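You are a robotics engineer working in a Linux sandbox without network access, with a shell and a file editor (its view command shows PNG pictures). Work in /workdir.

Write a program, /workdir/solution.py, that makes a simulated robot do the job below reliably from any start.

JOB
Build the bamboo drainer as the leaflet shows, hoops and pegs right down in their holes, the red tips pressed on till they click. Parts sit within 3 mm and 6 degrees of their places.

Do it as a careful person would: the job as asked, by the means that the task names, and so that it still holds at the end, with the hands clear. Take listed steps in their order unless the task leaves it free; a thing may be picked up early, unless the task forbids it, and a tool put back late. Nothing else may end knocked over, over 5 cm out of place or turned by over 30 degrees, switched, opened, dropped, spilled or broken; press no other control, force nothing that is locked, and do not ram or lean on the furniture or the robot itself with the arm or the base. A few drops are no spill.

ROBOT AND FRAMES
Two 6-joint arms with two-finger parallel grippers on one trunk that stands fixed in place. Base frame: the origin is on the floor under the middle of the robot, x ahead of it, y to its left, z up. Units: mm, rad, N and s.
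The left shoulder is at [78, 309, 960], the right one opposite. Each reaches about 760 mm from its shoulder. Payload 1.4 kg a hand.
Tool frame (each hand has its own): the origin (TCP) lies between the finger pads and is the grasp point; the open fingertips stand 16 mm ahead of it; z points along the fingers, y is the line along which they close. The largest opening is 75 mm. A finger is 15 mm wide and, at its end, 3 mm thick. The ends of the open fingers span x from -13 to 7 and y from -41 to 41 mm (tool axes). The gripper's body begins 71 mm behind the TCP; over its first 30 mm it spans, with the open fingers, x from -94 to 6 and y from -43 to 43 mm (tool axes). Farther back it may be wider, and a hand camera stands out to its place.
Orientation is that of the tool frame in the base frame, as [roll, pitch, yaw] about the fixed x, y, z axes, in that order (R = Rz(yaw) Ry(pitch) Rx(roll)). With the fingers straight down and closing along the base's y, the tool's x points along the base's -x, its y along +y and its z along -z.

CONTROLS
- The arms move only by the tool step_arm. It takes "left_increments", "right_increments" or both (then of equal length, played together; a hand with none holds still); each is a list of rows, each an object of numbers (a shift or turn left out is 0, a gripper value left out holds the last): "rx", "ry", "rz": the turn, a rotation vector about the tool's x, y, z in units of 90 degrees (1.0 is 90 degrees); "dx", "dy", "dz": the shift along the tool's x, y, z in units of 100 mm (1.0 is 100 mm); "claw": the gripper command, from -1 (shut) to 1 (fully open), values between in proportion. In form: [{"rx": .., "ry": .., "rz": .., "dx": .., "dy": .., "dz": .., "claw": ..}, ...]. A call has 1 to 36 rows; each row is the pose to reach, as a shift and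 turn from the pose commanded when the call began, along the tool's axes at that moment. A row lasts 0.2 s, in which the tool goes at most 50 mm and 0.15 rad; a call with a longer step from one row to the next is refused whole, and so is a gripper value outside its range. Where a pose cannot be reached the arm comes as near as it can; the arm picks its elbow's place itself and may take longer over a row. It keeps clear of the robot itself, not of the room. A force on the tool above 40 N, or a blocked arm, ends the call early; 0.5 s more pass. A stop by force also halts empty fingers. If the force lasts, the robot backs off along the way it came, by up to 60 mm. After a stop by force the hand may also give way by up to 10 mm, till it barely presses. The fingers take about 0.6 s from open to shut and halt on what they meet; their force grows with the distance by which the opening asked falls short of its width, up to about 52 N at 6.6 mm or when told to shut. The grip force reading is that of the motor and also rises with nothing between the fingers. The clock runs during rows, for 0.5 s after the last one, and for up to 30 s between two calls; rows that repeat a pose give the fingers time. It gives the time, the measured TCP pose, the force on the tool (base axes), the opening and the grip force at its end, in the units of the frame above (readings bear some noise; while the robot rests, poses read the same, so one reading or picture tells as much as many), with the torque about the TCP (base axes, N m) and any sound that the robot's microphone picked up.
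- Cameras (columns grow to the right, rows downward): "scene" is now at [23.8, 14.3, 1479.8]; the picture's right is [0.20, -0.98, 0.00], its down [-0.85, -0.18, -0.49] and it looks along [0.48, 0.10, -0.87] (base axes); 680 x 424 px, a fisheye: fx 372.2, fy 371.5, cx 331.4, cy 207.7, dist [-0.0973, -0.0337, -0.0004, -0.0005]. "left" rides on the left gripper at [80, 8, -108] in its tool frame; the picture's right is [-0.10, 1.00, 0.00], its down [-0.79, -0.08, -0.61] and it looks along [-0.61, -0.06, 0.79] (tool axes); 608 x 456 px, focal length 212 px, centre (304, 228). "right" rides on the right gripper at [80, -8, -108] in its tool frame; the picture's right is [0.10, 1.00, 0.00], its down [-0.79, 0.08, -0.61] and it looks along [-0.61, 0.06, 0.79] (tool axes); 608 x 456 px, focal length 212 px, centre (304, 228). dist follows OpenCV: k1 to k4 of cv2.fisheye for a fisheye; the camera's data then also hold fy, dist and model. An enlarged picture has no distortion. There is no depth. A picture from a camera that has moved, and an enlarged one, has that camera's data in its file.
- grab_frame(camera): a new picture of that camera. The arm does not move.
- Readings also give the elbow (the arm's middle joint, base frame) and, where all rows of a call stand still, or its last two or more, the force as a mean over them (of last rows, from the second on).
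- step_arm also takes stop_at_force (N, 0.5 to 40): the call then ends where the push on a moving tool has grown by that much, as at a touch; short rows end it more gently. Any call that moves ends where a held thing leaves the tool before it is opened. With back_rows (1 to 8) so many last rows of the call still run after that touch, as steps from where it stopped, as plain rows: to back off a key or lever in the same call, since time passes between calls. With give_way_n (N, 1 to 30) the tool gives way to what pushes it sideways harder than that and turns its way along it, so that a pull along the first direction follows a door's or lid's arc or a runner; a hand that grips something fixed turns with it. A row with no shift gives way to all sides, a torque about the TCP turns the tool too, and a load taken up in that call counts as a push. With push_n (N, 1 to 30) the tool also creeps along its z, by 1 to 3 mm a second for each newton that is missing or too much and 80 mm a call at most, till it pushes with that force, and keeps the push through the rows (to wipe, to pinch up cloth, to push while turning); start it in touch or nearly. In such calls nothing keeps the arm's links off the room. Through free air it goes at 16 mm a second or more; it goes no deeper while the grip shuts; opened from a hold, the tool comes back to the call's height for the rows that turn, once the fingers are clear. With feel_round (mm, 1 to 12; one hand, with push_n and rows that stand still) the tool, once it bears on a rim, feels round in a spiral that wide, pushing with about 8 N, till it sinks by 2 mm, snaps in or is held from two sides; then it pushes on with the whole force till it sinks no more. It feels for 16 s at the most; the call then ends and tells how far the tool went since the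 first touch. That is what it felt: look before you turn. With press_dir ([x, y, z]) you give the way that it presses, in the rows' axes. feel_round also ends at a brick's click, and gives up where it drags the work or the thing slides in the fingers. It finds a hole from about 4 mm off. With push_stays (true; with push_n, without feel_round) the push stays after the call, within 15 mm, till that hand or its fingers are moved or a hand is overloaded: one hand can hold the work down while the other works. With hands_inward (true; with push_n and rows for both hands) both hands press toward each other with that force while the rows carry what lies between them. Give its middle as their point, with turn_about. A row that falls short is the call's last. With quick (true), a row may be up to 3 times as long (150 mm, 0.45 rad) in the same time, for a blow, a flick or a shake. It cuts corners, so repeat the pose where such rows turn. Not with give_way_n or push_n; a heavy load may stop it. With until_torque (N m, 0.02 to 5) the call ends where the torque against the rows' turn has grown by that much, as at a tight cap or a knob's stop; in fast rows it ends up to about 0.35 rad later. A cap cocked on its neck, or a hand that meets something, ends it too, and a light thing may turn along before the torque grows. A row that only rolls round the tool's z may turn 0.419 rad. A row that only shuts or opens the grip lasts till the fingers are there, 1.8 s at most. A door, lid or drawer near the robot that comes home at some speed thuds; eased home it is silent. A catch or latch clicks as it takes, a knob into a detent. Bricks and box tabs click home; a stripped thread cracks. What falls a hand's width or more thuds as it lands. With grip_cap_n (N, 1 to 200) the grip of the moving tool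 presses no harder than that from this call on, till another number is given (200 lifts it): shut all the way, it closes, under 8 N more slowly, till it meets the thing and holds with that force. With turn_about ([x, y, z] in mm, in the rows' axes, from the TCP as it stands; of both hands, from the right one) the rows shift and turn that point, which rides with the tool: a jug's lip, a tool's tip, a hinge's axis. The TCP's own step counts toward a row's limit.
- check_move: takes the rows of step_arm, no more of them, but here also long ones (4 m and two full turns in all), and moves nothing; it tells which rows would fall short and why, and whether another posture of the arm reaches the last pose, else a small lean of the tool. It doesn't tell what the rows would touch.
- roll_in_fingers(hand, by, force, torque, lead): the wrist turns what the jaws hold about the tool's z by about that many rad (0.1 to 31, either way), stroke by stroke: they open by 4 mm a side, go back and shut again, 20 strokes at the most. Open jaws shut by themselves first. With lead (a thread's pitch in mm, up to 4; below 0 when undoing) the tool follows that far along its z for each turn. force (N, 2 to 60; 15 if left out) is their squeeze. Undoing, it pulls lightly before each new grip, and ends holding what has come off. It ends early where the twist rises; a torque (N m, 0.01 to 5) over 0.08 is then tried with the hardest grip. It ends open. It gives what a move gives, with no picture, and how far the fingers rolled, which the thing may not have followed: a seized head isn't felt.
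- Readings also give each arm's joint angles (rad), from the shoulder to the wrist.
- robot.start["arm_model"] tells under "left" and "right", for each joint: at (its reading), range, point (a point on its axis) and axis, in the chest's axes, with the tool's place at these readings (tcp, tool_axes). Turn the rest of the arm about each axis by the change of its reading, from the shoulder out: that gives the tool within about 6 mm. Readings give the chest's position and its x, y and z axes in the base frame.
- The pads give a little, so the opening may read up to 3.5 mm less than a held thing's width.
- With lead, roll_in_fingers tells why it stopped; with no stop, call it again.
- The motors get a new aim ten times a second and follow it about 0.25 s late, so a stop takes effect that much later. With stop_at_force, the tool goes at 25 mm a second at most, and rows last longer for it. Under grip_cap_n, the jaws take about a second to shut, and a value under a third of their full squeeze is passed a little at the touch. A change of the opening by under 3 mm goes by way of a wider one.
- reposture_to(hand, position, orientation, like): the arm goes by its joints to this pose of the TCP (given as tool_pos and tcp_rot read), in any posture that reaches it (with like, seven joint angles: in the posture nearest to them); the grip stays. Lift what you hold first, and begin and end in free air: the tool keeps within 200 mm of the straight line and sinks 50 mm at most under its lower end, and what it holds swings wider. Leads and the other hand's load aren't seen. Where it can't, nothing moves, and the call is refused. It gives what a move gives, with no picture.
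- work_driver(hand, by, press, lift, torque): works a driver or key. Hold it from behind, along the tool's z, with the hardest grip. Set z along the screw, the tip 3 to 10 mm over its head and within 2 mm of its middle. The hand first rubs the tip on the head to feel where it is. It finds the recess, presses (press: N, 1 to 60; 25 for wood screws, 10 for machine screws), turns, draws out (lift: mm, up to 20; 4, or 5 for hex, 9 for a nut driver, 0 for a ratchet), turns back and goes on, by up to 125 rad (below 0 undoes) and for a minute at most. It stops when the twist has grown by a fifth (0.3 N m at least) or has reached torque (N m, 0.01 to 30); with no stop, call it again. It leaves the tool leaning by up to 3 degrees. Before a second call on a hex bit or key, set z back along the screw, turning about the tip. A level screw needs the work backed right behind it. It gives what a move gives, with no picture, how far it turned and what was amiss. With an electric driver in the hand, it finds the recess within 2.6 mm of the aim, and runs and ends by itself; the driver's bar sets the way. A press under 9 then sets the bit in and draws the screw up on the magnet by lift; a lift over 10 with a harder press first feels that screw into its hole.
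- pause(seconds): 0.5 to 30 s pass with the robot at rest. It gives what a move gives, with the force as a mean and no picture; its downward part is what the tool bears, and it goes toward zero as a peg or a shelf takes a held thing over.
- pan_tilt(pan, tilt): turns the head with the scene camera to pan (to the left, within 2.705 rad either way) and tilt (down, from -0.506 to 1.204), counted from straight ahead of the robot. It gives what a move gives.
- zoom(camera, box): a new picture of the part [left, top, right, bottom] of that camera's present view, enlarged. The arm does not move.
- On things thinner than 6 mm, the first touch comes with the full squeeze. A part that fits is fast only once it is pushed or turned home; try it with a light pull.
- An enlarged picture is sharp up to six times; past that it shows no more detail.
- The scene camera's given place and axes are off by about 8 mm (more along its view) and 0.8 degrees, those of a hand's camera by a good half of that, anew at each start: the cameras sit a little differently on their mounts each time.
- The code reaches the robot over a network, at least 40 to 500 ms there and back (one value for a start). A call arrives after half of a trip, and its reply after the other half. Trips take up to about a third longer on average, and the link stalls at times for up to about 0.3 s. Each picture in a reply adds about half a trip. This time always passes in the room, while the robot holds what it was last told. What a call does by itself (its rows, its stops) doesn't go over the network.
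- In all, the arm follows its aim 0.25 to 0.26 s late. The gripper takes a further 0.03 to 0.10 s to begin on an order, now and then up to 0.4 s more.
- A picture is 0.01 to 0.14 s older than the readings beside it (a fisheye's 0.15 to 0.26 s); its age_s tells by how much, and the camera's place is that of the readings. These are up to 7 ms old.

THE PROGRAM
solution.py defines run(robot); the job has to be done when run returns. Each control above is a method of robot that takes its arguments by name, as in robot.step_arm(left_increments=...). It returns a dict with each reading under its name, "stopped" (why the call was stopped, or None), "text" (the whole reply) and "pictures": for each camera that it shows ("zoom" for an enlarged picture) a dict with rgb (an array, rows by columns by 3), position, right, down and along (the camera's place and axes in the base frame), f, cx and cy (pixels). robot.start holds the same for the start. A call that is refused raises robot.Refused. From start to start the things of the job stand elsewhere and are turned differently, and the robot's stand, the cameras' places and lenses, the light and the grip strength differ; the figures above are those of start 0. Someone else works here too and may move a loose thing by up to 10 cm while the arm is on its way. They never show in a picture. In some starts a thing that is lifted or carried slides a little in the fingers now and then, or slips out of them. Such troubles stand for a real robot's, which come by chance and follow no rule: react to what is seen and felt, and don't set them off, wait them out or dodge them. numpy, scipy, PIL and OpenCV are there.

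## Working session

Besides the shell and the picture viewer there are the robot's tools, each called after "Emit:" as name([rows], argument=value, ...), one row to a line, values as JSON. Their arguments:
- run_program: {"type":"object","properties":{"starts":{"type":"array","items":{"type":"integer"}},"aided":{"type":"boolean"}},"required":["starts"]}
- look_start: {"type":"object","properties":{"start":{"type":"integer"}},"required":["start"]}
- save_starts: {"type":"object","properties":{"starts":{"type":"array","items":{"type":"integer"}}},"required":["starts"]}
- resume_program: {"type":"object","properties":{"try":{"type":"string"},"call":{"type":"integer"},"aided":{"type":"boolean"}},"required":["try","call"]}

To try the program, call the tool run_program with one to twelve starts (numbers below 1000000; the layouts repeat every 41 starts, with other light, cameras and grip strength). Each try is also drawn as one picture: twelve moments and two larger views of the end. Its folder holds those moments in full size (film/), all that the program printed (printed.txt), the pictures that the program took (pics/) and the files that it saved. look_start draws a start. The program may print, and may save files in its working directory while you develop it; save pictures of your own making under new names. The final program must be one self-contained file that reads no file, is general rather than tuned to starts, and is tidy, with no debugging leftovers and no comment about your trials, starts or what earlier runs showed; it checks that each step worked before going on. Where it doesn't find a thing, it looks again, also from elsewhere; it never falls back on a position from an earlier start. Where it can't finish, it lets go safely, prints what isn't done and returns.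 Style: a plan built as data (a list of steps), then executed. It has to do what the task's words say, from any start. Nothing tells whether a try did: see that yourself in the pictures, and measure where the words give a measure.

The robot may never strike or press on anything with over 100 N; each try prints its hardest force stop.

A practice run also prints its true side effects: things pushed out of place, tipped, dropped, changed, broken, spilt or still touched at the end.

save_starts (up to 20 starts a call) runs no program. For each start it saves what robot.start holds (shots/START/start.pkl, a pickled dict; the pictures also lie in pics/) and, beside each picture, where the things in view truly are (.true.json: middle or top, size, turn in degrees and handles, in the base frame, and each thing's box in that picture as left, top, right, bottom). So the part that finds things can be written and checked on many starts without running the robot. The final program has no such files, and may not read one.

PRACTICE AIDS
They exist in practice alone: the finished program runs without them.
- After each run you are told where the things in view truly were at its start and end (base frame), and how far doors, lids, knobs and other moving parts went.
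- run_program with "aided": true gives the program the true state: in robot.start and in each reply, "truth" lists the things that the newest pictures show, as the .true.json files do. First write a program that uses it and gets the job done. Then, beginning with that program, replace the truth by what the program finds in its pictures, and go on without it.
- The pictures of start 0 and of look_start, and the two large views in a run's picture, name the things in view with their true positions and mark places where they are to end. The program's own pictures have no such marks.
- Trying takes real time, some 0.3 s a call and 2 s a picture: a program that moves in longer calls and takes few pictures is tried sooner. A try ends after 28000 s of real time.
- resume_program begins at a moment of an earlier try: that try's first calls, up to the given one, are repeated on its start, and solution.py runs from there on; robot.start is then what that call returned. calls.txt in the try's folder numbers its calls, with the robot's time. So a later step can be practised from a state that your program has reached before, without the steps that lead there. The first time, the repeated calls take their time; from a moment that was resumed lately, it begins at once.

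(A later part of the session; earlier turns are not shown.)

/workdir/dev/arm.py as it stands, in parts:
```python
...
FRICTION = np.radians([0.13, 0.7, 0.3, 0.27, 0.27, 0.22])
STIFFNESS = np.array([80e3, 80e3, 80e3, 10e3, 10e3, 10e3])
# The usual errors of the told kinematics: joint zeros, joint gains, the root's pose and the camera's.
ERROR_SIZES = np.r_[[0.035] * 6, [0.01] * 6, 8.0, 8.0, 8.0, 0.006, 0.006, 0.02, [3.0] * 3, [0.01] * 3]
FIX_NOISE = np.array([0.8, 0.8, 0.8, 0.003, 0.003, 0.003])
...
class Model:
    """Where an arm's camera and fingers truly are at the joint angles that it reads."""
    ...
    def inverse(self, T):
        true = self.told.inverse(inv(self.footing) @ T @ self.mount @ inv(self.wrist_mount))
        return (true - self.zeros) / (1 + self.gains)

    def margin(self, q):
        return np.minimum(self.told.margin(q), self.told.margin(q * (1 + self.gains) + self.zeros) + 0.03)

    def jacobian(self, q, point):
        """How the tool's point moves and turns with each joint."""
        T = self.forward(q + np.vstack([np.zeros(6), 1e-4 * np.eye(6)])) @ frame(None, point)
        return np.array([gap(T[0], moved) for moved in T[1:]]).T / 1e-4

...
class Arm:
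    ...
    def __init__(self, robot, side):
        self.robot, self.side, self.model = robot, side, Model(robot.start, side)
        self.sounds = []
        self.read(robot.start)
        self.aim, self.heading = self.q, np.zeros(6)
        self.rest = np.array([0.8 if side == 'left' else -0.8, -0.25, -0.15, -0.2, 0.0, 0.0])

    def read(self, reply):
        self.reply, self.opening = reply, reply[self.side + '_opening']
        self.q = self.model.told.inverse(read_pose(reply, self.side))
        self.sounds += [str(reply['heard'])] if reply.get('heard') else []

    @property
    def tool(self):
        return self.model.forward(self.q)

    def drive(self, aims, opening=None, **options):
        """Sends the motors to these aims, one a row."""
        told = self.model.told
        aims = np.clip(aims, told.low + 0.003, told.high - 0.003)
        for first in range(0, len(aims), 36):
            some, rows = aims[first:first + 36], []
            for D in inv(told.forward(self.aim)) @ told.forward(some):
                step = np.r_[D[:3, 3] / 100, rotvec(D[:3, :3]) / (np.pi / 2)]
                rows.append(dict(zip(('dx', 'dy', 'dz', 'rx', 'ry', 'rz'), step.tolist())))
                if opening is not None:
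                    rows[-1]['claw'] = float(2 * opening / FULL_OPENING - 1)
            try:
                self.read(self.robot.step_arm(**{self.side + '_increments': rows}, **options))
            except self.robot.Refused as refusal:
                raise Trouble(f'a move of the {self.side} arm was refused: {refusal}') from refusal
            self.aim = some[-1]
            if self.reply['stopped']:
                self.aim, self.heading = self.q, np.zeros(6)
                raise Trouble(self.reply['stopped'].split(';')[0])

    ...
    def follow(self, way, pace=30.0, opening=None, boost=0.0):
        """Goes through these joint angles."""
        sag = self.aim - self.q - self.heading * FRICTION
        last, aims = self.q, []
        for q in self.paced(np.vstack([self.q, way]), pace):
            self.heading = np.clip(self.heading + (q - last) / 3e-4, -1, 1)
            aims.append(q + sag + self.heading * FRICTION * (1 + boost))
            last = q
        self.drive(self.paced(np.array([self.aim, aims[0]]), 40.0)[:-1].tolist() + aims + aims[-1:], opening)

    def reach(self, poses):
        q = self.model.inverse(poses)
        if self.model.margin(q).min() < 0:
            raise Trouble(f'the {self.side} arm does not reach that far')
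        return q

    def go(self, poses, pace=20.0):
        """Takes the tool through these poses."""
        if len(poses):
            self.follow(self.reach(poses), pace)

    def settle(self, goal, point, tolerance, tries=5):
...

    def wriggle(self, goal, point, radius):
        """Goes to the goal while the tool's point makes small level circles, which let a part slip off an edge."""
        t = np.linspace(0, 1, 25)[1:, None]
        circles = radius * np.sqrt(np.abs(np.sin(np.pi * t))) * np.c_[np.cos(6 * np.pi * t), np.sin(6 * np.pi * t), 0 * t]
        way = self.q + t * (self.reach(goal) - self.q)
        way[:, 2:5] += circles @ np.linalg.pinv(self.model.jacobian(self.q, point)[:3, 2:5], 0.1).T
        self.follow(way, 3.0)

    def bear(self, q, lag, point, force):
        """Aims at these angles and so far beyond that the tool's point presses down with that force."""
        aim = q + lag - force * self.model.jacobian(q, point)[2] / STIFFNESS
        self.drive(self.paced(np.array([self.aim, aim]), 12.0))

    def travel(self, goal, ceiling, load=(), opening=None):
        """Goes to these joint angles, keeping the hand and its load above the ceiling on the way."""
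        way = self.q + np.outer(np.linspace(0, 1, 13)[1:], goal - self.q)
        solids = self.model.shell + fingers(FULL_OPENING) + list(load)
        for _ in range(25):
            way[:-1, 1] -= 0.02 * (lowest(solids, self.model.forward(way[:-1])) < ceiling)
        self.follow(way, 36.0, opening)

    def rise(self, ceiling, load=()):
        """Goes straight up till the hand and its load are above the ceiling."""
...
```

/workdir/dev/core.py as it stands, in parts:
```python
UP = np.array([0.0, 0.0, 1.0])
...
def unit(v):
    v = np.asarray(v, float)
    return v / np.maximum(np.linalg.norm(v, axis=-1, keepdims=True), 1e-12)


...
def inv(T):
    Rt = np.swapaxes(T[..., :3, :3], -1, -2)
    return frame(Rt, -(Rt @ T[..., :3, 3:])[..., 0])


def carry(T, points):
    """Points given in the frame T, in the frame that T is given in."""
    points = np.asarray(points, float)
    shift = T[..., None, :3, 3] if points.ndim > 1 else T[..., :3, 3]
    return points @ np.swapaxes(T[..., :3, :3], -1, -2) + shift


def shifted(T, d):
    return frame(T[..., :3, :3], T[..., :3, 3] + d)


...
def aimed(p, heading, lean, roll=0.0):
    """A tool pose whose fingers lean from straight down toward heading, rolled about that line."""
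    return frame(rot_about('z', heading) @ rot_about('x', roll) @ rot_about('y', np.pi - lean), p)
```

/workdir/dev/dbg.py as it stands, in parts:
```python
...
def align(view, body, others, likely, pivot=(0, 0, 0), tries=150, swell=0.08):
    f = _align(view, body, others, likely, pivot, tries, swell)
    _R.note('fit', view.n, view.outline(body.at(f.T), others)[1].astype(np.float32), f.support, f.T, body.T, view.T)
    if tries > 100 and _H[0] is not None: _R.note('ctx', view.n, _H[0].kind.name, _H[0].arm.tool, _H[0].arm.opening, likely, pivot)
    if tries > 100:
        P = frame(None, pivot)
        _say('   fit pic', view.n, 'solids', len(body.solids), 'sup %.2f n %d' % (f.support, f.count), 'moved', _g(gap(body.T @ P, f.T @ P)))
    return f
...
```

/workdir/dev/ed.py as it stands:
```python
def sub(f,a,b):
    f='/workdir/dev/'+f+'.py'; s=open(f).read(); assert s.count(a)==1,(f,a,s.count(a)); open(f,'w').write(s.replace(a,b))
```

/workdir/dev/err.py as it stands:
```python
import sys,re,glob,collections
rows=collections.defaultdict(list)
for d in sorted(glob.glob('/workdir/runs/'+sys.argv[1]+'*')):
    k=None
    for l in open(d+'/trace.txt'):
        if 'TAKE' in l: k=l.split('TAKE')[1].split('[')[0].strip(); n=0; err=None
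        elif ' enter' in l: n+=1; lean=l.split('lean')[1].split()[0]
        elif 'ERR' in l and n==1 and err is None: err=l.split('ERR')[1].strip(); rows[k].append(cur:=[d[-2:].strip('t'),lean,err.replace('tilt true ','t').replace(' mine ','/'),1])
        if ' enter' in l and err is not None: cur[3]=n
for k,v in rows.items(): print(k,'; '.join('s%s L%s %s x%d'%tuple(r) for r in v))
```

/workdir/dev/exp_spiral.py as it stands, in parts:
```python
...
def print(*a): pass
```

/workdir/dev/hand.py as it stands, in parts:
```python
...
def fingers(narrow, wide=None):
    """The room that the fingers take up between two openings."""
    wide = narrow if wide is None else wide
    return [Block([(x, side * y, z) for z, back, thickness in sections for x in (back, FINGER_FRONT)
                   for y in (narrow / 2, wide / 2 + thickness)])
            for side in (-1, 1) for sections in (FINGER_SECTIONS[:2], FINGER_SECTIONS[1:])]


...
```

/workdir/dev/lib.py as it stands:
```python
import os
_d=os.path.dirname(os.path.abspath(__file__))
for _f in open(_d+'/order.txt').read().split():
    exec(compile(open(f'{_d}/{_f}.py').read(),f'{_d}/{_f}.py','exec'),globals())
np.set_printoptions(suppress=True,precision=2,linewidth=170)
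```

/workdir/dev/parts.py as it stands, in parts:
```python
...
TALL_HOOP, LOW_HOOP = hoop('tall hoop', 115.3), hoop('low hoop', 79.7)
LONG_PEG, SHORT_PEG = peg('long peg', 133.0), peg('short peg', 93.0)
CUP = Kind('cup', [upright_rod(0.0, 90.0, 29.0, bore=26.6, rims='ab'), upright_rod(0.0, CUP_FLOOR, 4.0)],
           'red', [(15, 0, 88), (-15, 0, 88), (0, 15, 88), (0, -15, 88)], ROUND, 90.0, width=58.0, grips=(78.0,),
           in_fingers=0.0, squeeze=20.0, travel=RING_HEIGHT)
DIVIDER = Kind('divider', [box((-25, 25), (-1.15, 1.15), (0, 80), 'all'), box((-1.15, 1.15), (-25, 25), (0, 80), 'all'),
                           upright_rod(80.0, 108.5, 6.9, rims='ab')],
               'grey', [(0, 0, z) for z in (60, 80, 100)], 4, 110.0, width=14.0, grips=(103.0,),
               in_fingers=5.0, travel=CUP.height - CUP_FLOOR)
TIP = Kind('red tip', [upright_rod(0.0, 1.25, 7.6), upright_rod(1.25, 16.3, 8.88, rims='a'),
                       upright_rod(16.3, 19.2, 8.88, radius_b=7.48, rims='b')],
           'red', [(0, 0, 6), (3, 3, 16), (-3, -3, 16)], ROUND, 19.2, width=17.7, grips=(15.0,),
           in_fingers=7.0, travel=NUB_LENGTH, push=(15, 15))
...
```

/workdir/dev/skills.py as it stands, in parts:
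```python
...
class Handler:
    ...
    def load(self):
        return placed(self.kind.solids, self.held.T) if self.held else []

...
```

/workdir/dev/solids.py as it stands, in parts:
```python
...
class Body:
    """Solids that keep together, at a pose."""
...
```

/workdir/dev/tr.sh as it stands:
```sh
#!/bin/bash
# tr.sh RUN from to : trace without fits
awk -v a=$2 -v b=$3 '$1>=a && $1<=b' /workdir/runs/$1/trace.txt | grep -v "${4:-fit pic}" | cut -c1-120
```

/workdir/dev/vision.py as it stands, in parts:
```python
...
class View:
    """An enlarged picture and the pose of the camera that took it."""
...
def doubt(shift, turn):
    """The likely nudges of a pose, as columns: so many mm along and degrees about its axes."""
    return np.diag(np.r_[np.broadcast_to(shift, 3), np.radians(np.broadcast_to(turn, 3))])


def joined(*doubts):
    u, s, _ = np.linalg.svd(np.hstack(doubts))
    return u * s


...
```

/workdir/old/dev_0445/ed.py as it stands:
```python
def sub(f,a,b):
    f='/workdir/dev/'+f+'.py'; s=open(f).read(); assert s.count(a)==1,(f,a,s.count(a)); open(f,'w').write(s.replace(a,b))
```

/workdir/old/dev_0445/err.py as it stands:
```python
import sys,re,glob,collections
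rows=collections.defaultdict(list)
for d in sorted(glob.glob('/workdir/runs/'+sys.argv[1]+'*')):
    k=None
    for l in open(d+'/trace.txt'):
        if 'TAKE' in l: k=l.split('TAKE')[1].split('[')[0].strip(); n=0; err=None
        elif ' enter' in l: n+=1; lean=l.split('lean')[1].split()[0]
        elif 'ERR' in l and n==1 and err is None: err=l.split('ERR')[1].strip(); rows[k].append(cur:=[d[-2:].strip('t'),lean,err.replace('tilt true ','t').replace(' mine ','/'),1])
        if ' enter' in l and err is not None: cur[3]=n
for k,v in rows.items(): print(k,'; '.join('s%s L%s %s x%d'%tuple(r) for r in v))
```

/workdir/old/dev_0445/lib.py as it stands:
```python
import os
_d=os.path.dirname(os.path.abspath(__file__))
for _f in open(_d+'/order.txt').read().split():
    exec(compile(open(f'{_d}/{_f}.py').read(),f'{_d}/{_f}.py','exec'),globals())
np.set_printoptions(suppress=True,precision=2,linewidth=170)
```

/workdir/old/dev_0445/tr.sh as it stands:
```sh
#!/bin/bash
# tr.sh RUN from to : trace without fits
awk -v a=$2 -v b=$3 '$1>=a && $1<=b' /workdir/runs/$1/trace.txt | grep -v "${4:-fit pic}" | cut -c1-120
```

View /tmp/a.png

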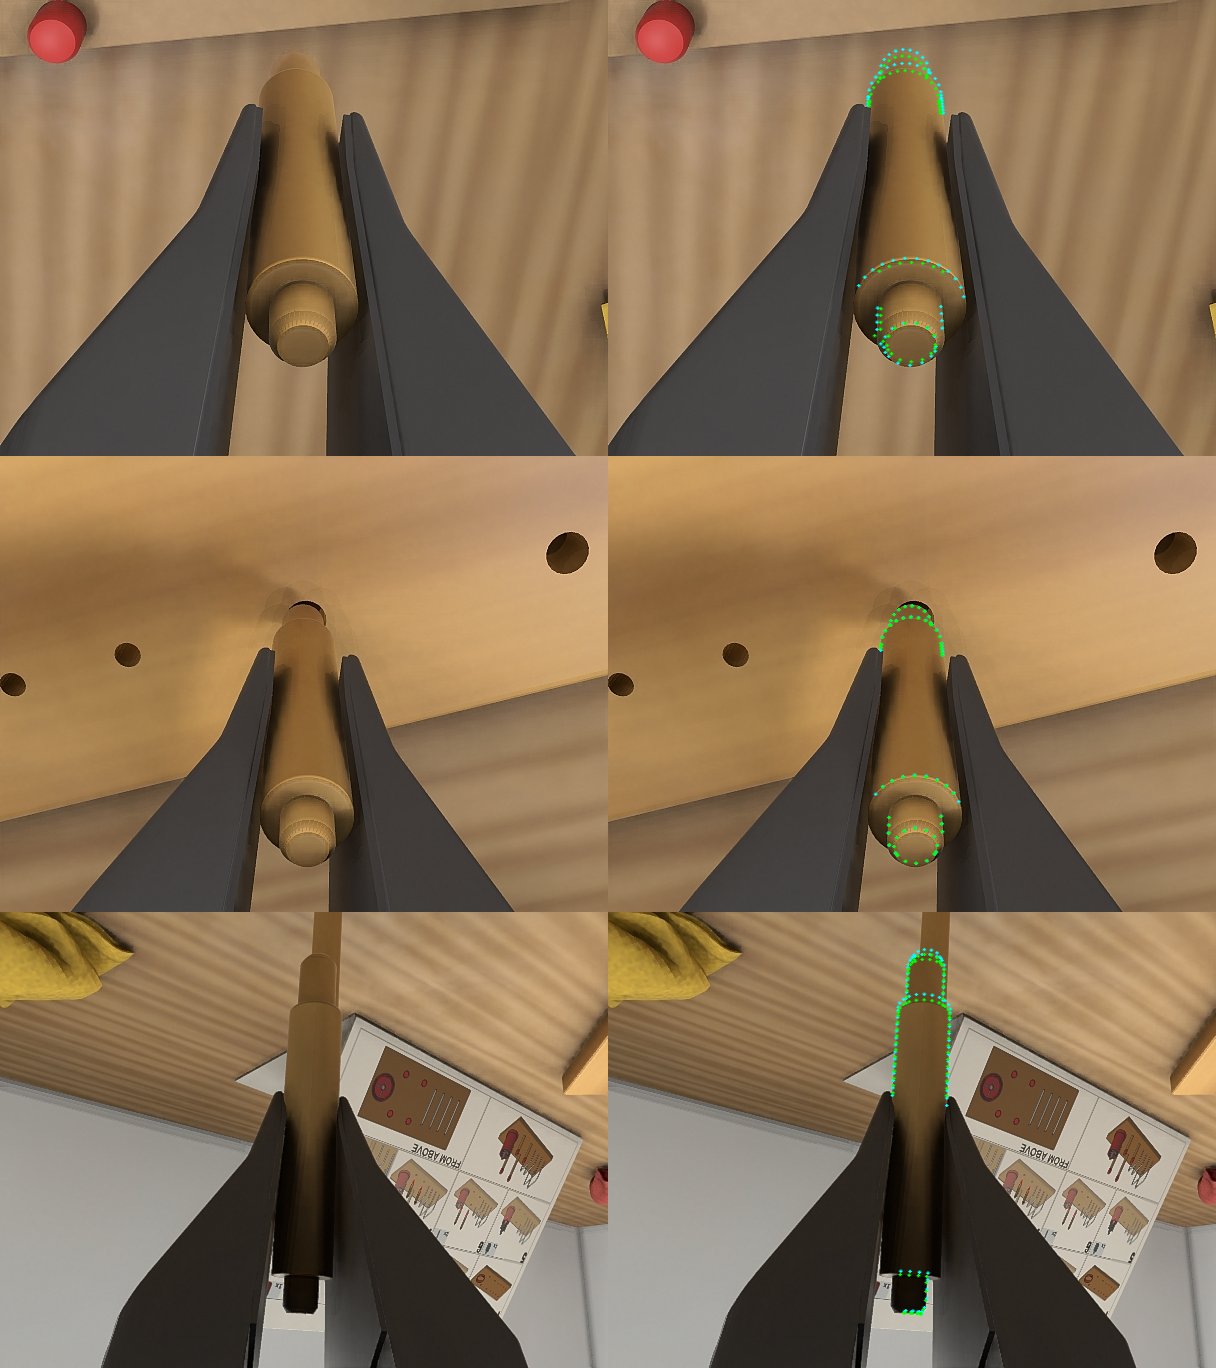

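```bash
cd /workdir; cat > dev/tries.py <<'E'
import sys,glob,re,collections
R=collections.defaultdict(list)
for a in sys.argv[1:]:
  for d in sorted(glob.glob('runs/'+a+'*')):
    k=None
    for l in open(d+'/trace.txt'):
        if 'TAKE' in l: k=l.split('TAKE')[1].split('[')[0].strip(); R[k].append(0)
        elif ' enter' in l: R[k][-1]+=1
for k,v in R.items(): print(k,sorted(collections.Counter(v).items()))
E
python3 dev/tries.py 022 023; bash dev/tr.sh 023_start2 545 596 | cut -c1-100
```

```text
tall hoop [(1, 21), (2, 8), (3, 3), (4, 1), (7, 1)]
low hoop [(1, 19), (2, 8), (3, 1), (4, 5), (8, 1)]
cup [(0, 3), (1, 13), (2, 3), (3, 1)]
divider [(1, 15), (2, 2), (7, 1)]
long peg [(1, 22), (2, 9), (4, 3)]
short peg [(0, 5), (1, 13), (2, 11), (3, 5), (4, 1), (5, 1), (6, 1), (8, 1), (13, 1), (16, 1)]
red tip [(0, 11), (1, 40), (2, 14), (3, 3), (4, 1)]
545   bear 0.0 [0.2 0.9 9.2][0.0 -0.2 0.1] F [-0 -0 2]
546   bear 3.0 [0.8 -1.1 0.3][-0.1 0.1 -0.1] F [-3 -2 1]
547   bear 3.0 [-0.7 0.4 -2.6][-0.2 0.1 0.2] F [-0 -0 6]
548   bear 3.0 [0.2 -0.3 -2.5][-0.2 0.1 0.1] F [-1 -1 5]
549   bear 6.0 [-0.3 -0.2 -3.2][-0.1 -0.1 0.1] F [-1 -0 9]
550   bear 0.0 [0.5 0.6 -1.5][0.0 -0.2 0.1] F [3 2 1]
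550   settle True [0.3 0.5 1.0][0.0 -0.2 0.1]
551   look [0.5 0.7 -1.6][0.0 -0.2 0.1] ERR [1.8 0.2 -1.1] tilt true 1 mine 0
551  SEEN short peg [0.5 0.7 1.1][1.0 -2.8 -0.0]
552   opening 31.7 grip 0.1
554  SEEN short peg [-0.1 -0.1 -1.2][-0.3 0.7 -0.0]
560 TAKE red tip [330 -308 762] lean 5
566   settle True [0.3 0.5 1.7][-0.0 -0.1 -0.2]
567   settle True [-0.8 0.3 -0.4][-0.1 0.0 0.1]
568   opening 16.9 grip 53.9
571 FIT (4.65, -47.85, 69.0)
574   look  ERR [0.1 -0.5 -0.7] tilt true 0 mine 0
576   look  ERR [0.6 -0.2 -1.3] tilt true 0 mine 0
578   look  ERR [0.2 0.6 -1.2] tilt true 0 mine 0
578  enter lean 5 [1.3 3.3 22.2][-0.2 -0.2 0.3]
581   settle True [0.2 -0.7 -0.7][-0.4 0.3 -0.6]
582   look [-2.0 -0.4 13.8][0.1 -0.2 -0.5] ERR [-0.1 -0.4 -0.6] tilt true 0 mine 0
586   settle False [-0.5 -0.3 -2.1][-0.5 -0.2 -0.7]
587   wriggle [1.1 0.6 5.7][0.1 -0.9 -0.2] F [2 4 0]
588   bear 0.0 [1.0 0.2 5.8][0.1 -0.9 -0.2] F [0 -0 -1]
589   go [1.0 -0.5 16.9][-0.3 -0.7 -0.2] F [-1 -1 -1]
589  enter lean 6 [1.0 -0.5 16.9][-0.3 -0.7 -0.2]
590   settle True [0.8 -0.1 1.8][-0.1 -0.7 -0.2]
591  retreat Trouble: the hand does not see the short peg where it was
592   go [-0.2 -1.2 82.5][-0.2 -0.7 0.1] F [-4 -4 -2]
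593   !! ['heard: thud'] None
```

```bash
cd /workdir; cp -r dev old/dev_0640; python3 - <<'E'
import sys; sys.path.insert(0,'dev')
from lib import *; import pickle
st=pickle.load(open('shots/1/start.pkl','rb'))
m=Model(st,'left')
for lean in (0.66,0,-0.3,-0.66):
    T=aimed([450,300,960],0,lean); print(lean,(T@m.mount)[:3,2],(T@m.mount)[:3,3],m.margin(m.inverse(T)),m.inverse(T))
print(m.told.low,m.told.high)
E
cat dev/fake.py dev/feas.py dev/dry.py
```

```text
0.66 [ 0.97 -0.06 -0.25] [320.56 307.8  996.03] 1.0523270446010076 [ 0.    0.04  0.39 -1.09 -0.    0.  ]
0 [ 0.61 -0.06 -0.79] [ 369.83  307.8  1067.83] 0.07164322059699613 [ 0.    0.67 -0.56 -0.11 -0.    0.  ]
-0.3 [ 0.35 -0.06 -0.93] [ 405.28  307.8  1086.7 ] -1.0 [ 0. nan nan nan -0.  0.]
-0.66 [-0.   -0.06 -1.  ] [ 452.78  307.8  1094.33] -1.0 [ 0. nan nan nan -0.  0.]
[-3.02 -1.54 -1.18 -3.11 -1.54 -2.06] [ 2.58  2.06  1.48 -0.03  1.54  2.06]
import sys; sys.path.insert(0,'dev')
import lib
from lib import *; from logs import Log; from feas import truth
import time
class Fake:
    def __init__(s,n):
        L=Log(f'runs/014_start{n}'); s.start=L.log[0][2]; s.lens=L.pic(0); s.n=0
        s.src=[L.pic(i) for i in sorted(L.meta) if i>0 and L.log[L.meta[i][0]][1].get('camera')=='scene']; s.src.sort(key=lambda p:p['f'])
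    def pan_tilt(s,**k): pass
    pause=pan_tilt
    def grab_frame(s,camera): return {'pictures':{'scene':s.lens}}
    def zoom(s,camera,box):
        s.n+=1; l=s.lens; K=np.array([[l['f'],0,l['cx']],[0,l['fy'],l['cy']],[0,0,1]]); b=np.array(box,float)
        u=cv2.fisheye.undistortPoints(np.array([[b[:2],b[2:],b[[0,3]],b[[2,1]]]]),K,np.array(l['dist']))[0]; lo,hi=u.min(0),u.max(0)
        f=680/(hi-lo).max(); cx,cy=340-(lo+hi)/2*f; R=told_pose(l)[:3,:3]; x,y,z=R.T; Ko=np.array([[f,0,cx-.5],[0,f,cy-.5],[0,0,1]]); out=np.zeros((680,680,3),np.uint8)
        for p in s.src:
            Ks=np.array([[p['f'],0,p['cx']-.5],[0,p['f'],p['cy']-.5],[0,0,1]]); H=Ks@told_pose(p)[:3,:3].T@R@np.linalg.inv(Ko)
            out=cv2.warpPerspective(p['rgb'],H,(680,680),dst=out,flags=cv2.WARP_INVERSE_MAP|cv2.INTER_LINEAR,borderMode=cv2.BORDER_TRANSPARENT)
        return {'pictures':{'zoom':dict(rgb=out,f=f,cx=cx,cy=cy,position=l['position'],right=x,down=y,along=z)}}
_al=lib.align
def al(*a,**k):
    f=_al(*a,**k); print('%.2f'%f.support,end=' '); return f
lib.align=al
for n in map(int,sys.argv[1:]):
    r=Fake(n); b=Bench(r); t=time.time(); b.review(); print('|',r.n,'%.0fs'%(time.time()-t),end=' ');t=time.time(); b.review(); print('|',r.n,'%.0fs'%(time.time()-t))
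    tb,P=truth(n); C=b.base.T@inv(tb)
    print('  ',n,' '.join('%s:%s'%(p.kind.name.split()[-1],'LOST' if (p.holder or p).pose is None else '%.1f'%min([np.linalg.norm((C@q[1])[:3,3]-p.T[:3,3]) for q in P if q[0] is p.kind])) for p in b.parts))
import sys; sys.path.insert(0,'dev')
from lib import *; import pickle, json, time
NAMES={'tall plate hoop':TALL_HOOP,'low plate hoop':LOW_HOOP,'cutlery cup':CUP,'cup divider':DIVIDER,'long cup peg':LONG_PEG,'short cup peg':SHORT_PEG,'peg tip':TIP}
def truth(s):
    th=json.load(open(f'shots/{s}/pics/000_scene.true.json'))['things']; P=[]; base=None
    for c in ('left','right'):
        for t in json.load(open(f'shots/{s}/pics/000_{c}.true.json'))['things']:
            if not any(t['centre']==u['centre'] for u in th): th.append(t)
    for t in th:
        if t['name']=='drainer base': base=upright(t['centre'][:2]+[765],np.radians(t['yaw']))
        elif t['name'] in NAMES: P.append([NAMES[t['name']],upright(t['centre'][:2]+[t['foot_top_z'][0]],np.radians(t['yaw'])),False])
    return base,P
class M(Chain):
    def __init__(s,st,h):
        super().__init__(st['arm_model'][h],np.array([0,0,960.])); s.mount=inv(frame(Rotation.from_euler('xyz',st[h+'_tcp_rot']).as_matrix(),st[h+'_tool_pos']))@told_pose(st['pictures'][h]); s.shell=PALM+[camera_housing(s.mount)]
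if __name__=='__main__':
  for s in map(int,sys.argv[1:]):
    t0=time.time(); st=pickle.load(open(f'shots/{s}/start.pkl','rb')); base,P=truth(s); out=[]; ms={h:M(st,h) for h in ('left','right')}
    for stage in [[x for x in LEAFLET if x.number==n] for n in range(2,9)]:
        kind=stage[0].kind; m=ms['left' if kind in (TALL_HOOP,LOW_HOOP,CUP,DIVIDER) else 'right']
        for step in sorted(stage,key=lambda x:-np.linalg.norm(carry(base,x.spot)[:2]-m.root[:2])):
            C=[p for p in P if p[0] is kind and not p[2]]
            if not C: out.append('missing'); continue
            ob=lambda ex:[Body([RING],base)]+[Body(p[0].solids,p[1]) for p in P if p is not ex]
            B=base@frame(None,step.spot)
            g=cheapest_grasp(kind,[Site(m,kind,p[1],max(760-p[1][2,3],0),ob(p),760) for p in C],Site(m,kind,B,kind.travel,ob(next((p for p in P if kind is TIP and np.linalg.norm(p[1][:2,3]-B[:2,3])<3),None)),765))
            if g is None: out.append(kind.name+':NONE'); p=C[0]
            else: p=C[g[0]]; out.append('%.0f/%.1f'%(np.degrees(np.arccos(min(1,-g[2][2,2]))),g[3]))
            p[1]=B; p[2]=True
    print(s,' '.join(out),'%.0fs'%(time.time()-t0),flush=True)
import sys, pickle, runpy, os, numpy as np
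from scipy.spatial.transform import Rotation as R
class Dry:
    class Refused(Exception): pass
    def __init__(s,n):
        s.start=pickle.load(open(f'/workdir/shots/{n}/start.pkl','rb')); s.r=dict(s.start); s.r['pictures']={}
    def step_arm(s,**kw):
        s.r=dict(s.r)
        for h in ('left','right'):
            rows=kw.get(h+'_increments')
            if rows:
                assert len(rows)<=36; row=rows[-1]; Q=R.from_euler('xyz',s.r[h+'_tcp_rot'])
                s.r[h+'_tool_pos']=list(s.r[h+'_tool_pos']+Q.apply([row.get(k,0)*100 for k in ('dx','dy','dz')]))
                s.r[h+'_tcp_rot']=list((Q*R.from_rotvec([row.get(k,0)*np.pi/2 for k in ('rx','ry','rz')])).as_euler('xyz'))
        return s.r
    def pan_tilt(s,**kw): return s.r
    pause=pan_tilt
    def grab_frame(s,camera): return {'pictures':{camera:dict(s.start['pictures'][camera])}}
    def zoom(s,camera,box):
        W,H=(680,424) if camera=='scene' else (608,456)
        if box[0]<0 or box[1]<0 or box[2]>W or box[3]>H: print('BOX',camera,box)
        return {'pictures':{'zoom':dict(s.start['pictures'][camera])}}
os.chdir('/tmp'); runpy.run_path('/workdir/solution.py')['run'](Dry(int(sys.argv[1])))
```

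```bash
cd /workdir; cat > dev/slide3.py <<'E'
# false-positive test of slide hypotheses on logged held-part pictures
import sys,glob,time; sys.path.insert(0,'dev')
from lib import *; from logs import Log
KINDS={k.name:k for k in (TALL_HOOP,LOW_HOOP,LONG_PEG,SHORT_PEG,CUP,DIVIDER,TIP)}
for d in sys.argv[1:]:
    L=Log('runs/'+d); out=[]; t0=time.time(); cnt=0
    firsts=[int(re_.split('pic')[1].split()[0]) for re_,nx in zip(*(lambda l:(l,l[1:]))(open('runs/'+d+'/trace.txt').read().split('\n'))) if ' FIT ' in nx and 'fit pic' in re_]
    for n in firsts:
        fit=[x for x in L.notes if x[1]=='fit' and x[2]==n][0]; ctx=[x for x in L.notes if x[1]=='ctx' and x[2]==n][0]
        _,_,_,name,tool,opening,likely,pivot=ctx; T0,VT=fit[6],fit[7]; kind=KINDS[name]
        view=View(L.pic(n),VT); hand=Body(fingers(opening-np.clip(opening-8,-.8,4),opening+1),tool)
        axes=np.kron(np.eye(2),(inv(tool)@T0)[:3,:3].T)
        F=[align(view,Body(kind.solids,shifted(T0,-dd*UP)),[hand],joined(likely,axes@doubt((4,.5,4),(1.5,6,2))),pivot,swell=.3) for dd in (0,8,16,24)]; cnt+=4
        s=np.array([f.support for f in F]); i=s.argmax()
        if s[i]>fit[4]+0.03: out.append('%s@%d %.2f/%d->%.2f/%d(d%d,%.0f)'%(name,n,fit[4],len(fit[3]),s[i],F[i].count,8*i,np.linalg.norm(carry(F[i].T,pivot)-carry(fit[5],pivot))))
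    print(d,len(firsts),'%.2fs'%((time.time()-t0)/max(cnt,1)),'; '.join(out),flush=True)
E
python3 dev/slide3.py 022_start3 022_start4 022_start7 023_start1 023_start10 023_start11 023_start12 023_start14 023_start15 023_start16 023_start18 023_start2 025_start10
```

```text
022_start3 14 0.05s 
022_start4 14 0.04s long peg@121 0.78/94->0.82/92(d0,6); short peg@144 0.68/90->0.76/86(d0,5)
022_start7 14 0.03s short peg@138 0.70/75->0.75/77(d0,4)
023_start1 14 0.02s 
023_start10 10 0.04s short peg@168 0.70/66->0.75/58(d8,9)
023_start11 16 0.03s low hoop@83 0.81/144->0.91/139(d0,3); long peg@133 0.86/95->0.91/97(d0,3); short peg@160 0.78/83->0.82/80(d8,8); short peg@172 0.79/87->0.82/75(d8,8); short peg@184 0.64/85->0.81/75(d8,13)
023_start12 14 0.03s low hoop@92 0.63/171->0.84/174(d0,3)
023_start14 14 0.03s short peg@173 0.71/98->0.77/94(d0,2)
023_start15 14 0.03s 
023_start16 14 0.03s 
023_start18 12 0.03s short peg@201 0.82/83->0.89/75(d8,8)
023_start2 15 0.03s 
025_start10 4 0.03s tall hoop@45 0.75/136->0.91/134(d16,12)
```

```bash
cd /workdir; python3 dev/err.py 023 | grep -A0 "^short peg" | tr ';' '\n' | cut -c1-70; python3 dev/slide1.py 023_start11 184 160
```

```text
short peg s1 L35 [0.2 -0.3 0.5] t0/0 x1
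 s1 L21 [-0.4 0.3 0.2] t1/0 x1
 s10 L11 [-0.2 0.6 -1.2] t0/0 x16
 s10 L11 [-0.4 0.1 -1.8] t1/1 x5
 s11 L24 [0.7 1.0 0.8] t0/0 x4
 s11 L4 [1.4 -0.9 -1.1] t1/0 x1
 s11 L10 [0.9 -0.6 0.7] t1/0 x1
 s11 L8 [1.3 0.5 5.2] t2/0 x2
 s12 L35 [-0.5 0.1 0.6] t0/1 x13
 s12 L31 [0.2 0.8 0.1] t0/0 x8
 s14 L45 [1.1 -0.1 0.5] t0/0 x6
 s14 L41 [1.8 1.3 -0.1] t2/0 x1
 s15 L5 [0.1 -0.7 -0.3] t0/1 x3
 s15 L0 [-0.9 0.0 0.2] t0/0 x3
 s16 L6 [0.2 0.4 0.8] t1/1 x2
 s16 L6 [-0.6 0.9 -0.5] t1/1 x1
 s17 L5 [0.9 0.1 -0.7] t1/1 x1
 s18 L6 [-0.8 -1.3 -2.1] t1/1 x2
 s18 L1 [0.2 -0.5 -0.6] t1/0 x1
 s19 L35 [0.7 -0.4 0.8] t1/1 x1
 s19 L26 [-0.1 -0.2 -0.3] t1/0 x1
 s2 L5 [-1.1 0.5 -2.4] t0/1 x2
 s2 L11 [1.7 0.1 -1.3] t1/1 x1
184 0 0.646 80 [-0.24  0.44  0.47] [0.84 2.52 0.21]
184 4 0.806 79 [-0.75 -0.1   5.06] [-0.2  -0.49 -0.07]
184 8 0.784 80 [-2.33  0.01  7.65] [-0.13  0.42 -0.04]
184 12 0.623 81 [-1.81  0.04 10.  ] [-0.25 -2.97 -0.1 ]
184 16 0.831 73 [-6.34  0.3  12.51] [-0.05  1.55 -0.01]
184 20 0.572 92 [-3.1  -0.04 19.18] [-0.53 -4.96 -0.24]
160 0 0.791 83 [ 0.31 -0.07  0.26] [0.16 0.9  0.02]
160 4 0.790 79 [-1.22  0.07  2.65] [0.24 1.18 0.03]
160 8 0.613 78 [-1.58 -0.1   7.04] [-0.39 -2.83 -0.09]
160 12 0.552 105 [ 0.41  0.28 11.12] [ 0.21 -8.52  0.08]
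160 16 0.478 114 [ 0.93  0.21 13.49] [ 0.49 -6.88  0.18]
160 20 0.486 95 [-1.36 -0.11 19.81] [-0.5  -7.56 -0.19]
```

```bash
cd /workdir; cat > dev/depth1.py <<'E'
import sys,glob,re,collections,pickle; sys.path.insert(0,'dev')
from lib import *; from logs import Log
KINDS={k.name:k for k in (TALL_HOOP,LOW_HOOP,LONG_PEG,SHORT_PEG,CUP,DIVIDER,TIP)}
cases=[]
for d in sorted(glob.glob('runs/02[23]_*')):
    L=Log(d); lines=open(d+'/trace.txt').read().split('\n'); todo=False
    for i,l in enumerate(lines):
        if 'TAKE' in l: k=l.split('TAKE')[1].split('[')[0].strip(); todo=True; errs=[]; first=None; infit=False
        if ' FIT ' in l and 'fit pic' in lines[i-1] and first is None: first=int(lines[i-1].split('pic')[1].split()[0])
        if todo and 'ERR' in l:
            errs.append((int(lines[i-2].split('pic')[1].split()[0]),np.array(l.split('ERR [')[1].split(']')[0].split(),float)))
        if todo and 'wriggle' in l and errs and first is not None:
            todo=False; n,err=errs[-1]
            def get(n):
                fit=[x for x in L.notes if x[1]=='fit' and x[2]==n][0]; ctx=[x for x in L.notes if x[1]=='ctx' and x[2]==n][0]
                return dict(pic=L.pic(n),VT=fit[7],T=fit[5],T0=fit[6],tool=ctx[4],opening=ctx[5],pivot=ctx[7],sup=fit[4])
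            a,b=get(first),get(n)
            true=inv(b['tool'])@shifted(b['T'],-err)
            cases.append(dict(run=d[5:],kind=k,first=a,hover=b,true=true,err=err))
pickle.dump(cases,open('/tmp/held.pkl','wb')); print(len(cases))
E
python3 dev/depth1.py; cat > dev/depth2.py <<'E'
import sys,collections,pickle; sys.path.insert(0,'dev')
from lib import *
KINDS={k.name:k for k in (TALL_HOOP,LOW_HOOP,LONG_PEG,SHORT_PEG,CUP,DIVIDER,TIP)}
C=pickle.load(open('/tmp/held.pkl','rb')); R=collections.defaultdict(list)
for c in C:
    kind=KINDS[c['kind']]; row=[]
    for which in ('first','hover'):
      a=c[which]; tool=a['tool']; o=a['opening']; view=View(a['pic'],a['VT']); hand=Body(fingers(o-np.clip(o-8,-.8,4),o+1),tool)
      T=tool@c['true']; mid=kind.height/2*UP; u=unit(carry(T,mid)-view.T[:3,3]); axes=np.kron(np.eye(2),c['true'][:3,:3].T)
      for sw in (0.01,0.08,0.3):
        f=align(view,Body(kind.solids,T),[hand],axes@doubt((4,.5,4),(1.5,6,2)),a['pivot'],swell=sw)
        row.append((carry(f.T,mid)-carry(T,mid))@u)
    R[c['kind']].append([c['err']@u]+row)
for k,v in R.items(): v=np.array(v); print('%-10s'%k,len(v),'mean',np.median(v,0),'sd',(np.percentile(v,84,axis=0)-np.percentile(v,16,axis=0))/2)
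E
python3 dev/depth2.py
```

```text
229
tall hoop  34 mean [0.82 0.87 0.76 0.69 0.76 0.66 0.55] sd [0.75 0.91 0.86 1.   0.58 0.6  0.7 ]
low hoop   34 mean [0.4  0.56 0.49 0.47 0.33 0.17 0.03] sd [0.55 0.59 0.6  0.58 0.57 0.74 0.67]
cup        17 mean [2.02 0.98 1.13 1.95 0.46 0.89 2.16] sd [0.62 0.4  0.39 0.62 0.98 0.68 0.64]
divider    18 mean [0.7  0.91 0.92 0.91 0.58 0.59 0.61] sd [0.74 0.7  0.7  0.75 0.76 0.76 0.79]
long peg   34 mean [1.07 1.23 0.9  0.38 0.56 0.61 0.74] sd [0.78 1.66 1.46 1.64 1.3  1.17 1.22]
short peg  35 mean [ 1.21 -0.36  0.07  1.21 -0.15  0.3   0.68] sd [1.05 1.83 1.65 1.84 1.62 1.63 1.77]
red tip    57 mean [1.19 0.91 1.03 1.02 1.03 1.06 0.78] sd [0.87 0.8  0.83 1.04 0.73 0.73 1.  ]
```

```bash
cd /workdir/dev; python3 - <<'E'
from ed import sub
# ---- arm
sub('arm', """STIFFNESS = np.array([80e3, 80e3, 80e3, 10e3, 10e3, 10e3])
""", """STIFFNESS = np.array([80e3, 80e3, 80e3, 10e3, 10e3, 10e3])
SLACK = 2.5 * FRICTION    # no joint that is held back is driven harder than by so much more lag
""")
sub('arm', """        self.aim, self.heading = self.q, np.zeros(6)
        self.rest""", """        self.aim, self.heading, self.sag = self.q, np.zeros(6), np.zeros(6)
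        self.rest""")
sub('arm', """    def drive(self,""", """    @property
    def strain(self):
        \"\"\"How far the joints lag their aims, apart from friction.  In free air that is their sag.\"\"\"
        return self.aim - self.q - self.heading * FRICTION

    def drive(self,""")
sub('arm', """        sag = self.aim - self.q - self.heading * FRICTION
""", """        strain = np.clip(self.strain, self.sag - SLACK, self.sag + SLACK)
""")
sub('arm', "aims.append(q + sag + self.heading", "aims.append(q + strain + self.heading")
sub('arm', """        \"\"\"Takes the tool through these poses.\"\"\"
        if len(poses):
            self.follow(self.reach(poses), pace)
""", """        \"\"\"Takes the tool through these poses, to one in free air.\"\"\"
        if len(poses):
            self.follow(self.reach(poses), pace)
            self.sag = self.strain
""")
sub('arm', """        self.follow(way, 36.0, opening)
""", """        self.follow(way, 36.0, opening)
        self.sag = self.strain
""")
s=open('arm.py').read()
a=s.index("    def wriggle("); b=s.index("    def bear(")
s=s[:a]+'''    def spiral(self, goal, point, radius):
        """Goes down to the goal while the tool's point circles out to that radius and back, feeling for a way in."""
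        t = np.linspace(0, 1, 73)[1:, None]
        turn = 12 * np.pi * t
        circles = radius * np.minimum(t / 0.85, (1 - t) / 0.15) * np.c_[np.cos(turn), np.sin(turn), 0 * t]
        way = self.q + np.minimum(7 * t, 0.7 + 0.3 * t) * (self.reach(goal) - self.q)
        way[:, 2:5] += circles @ np.linalg.pinv(self.model.jacobian(self.q, point)[:3, 2:5], 0.1).T
        self.follow(way, 3.0)

'''+s[b:]
open('arm.py','w').write(s)
E
grep -n "sag\b" arm.py
```

```text
75:        self.aim, self.heading, self.sag = self.q, np.zeros(6), np.zeros(6)
89:        """How far the joints lag their aims, apart from friction.  In free air that is their sag."""
124:        strain = np.clip(self.strain, self.sag - SLACK, self.sag + SLACK)
142:            self.sag = self.strain
184:        self.sag = self.strain
```

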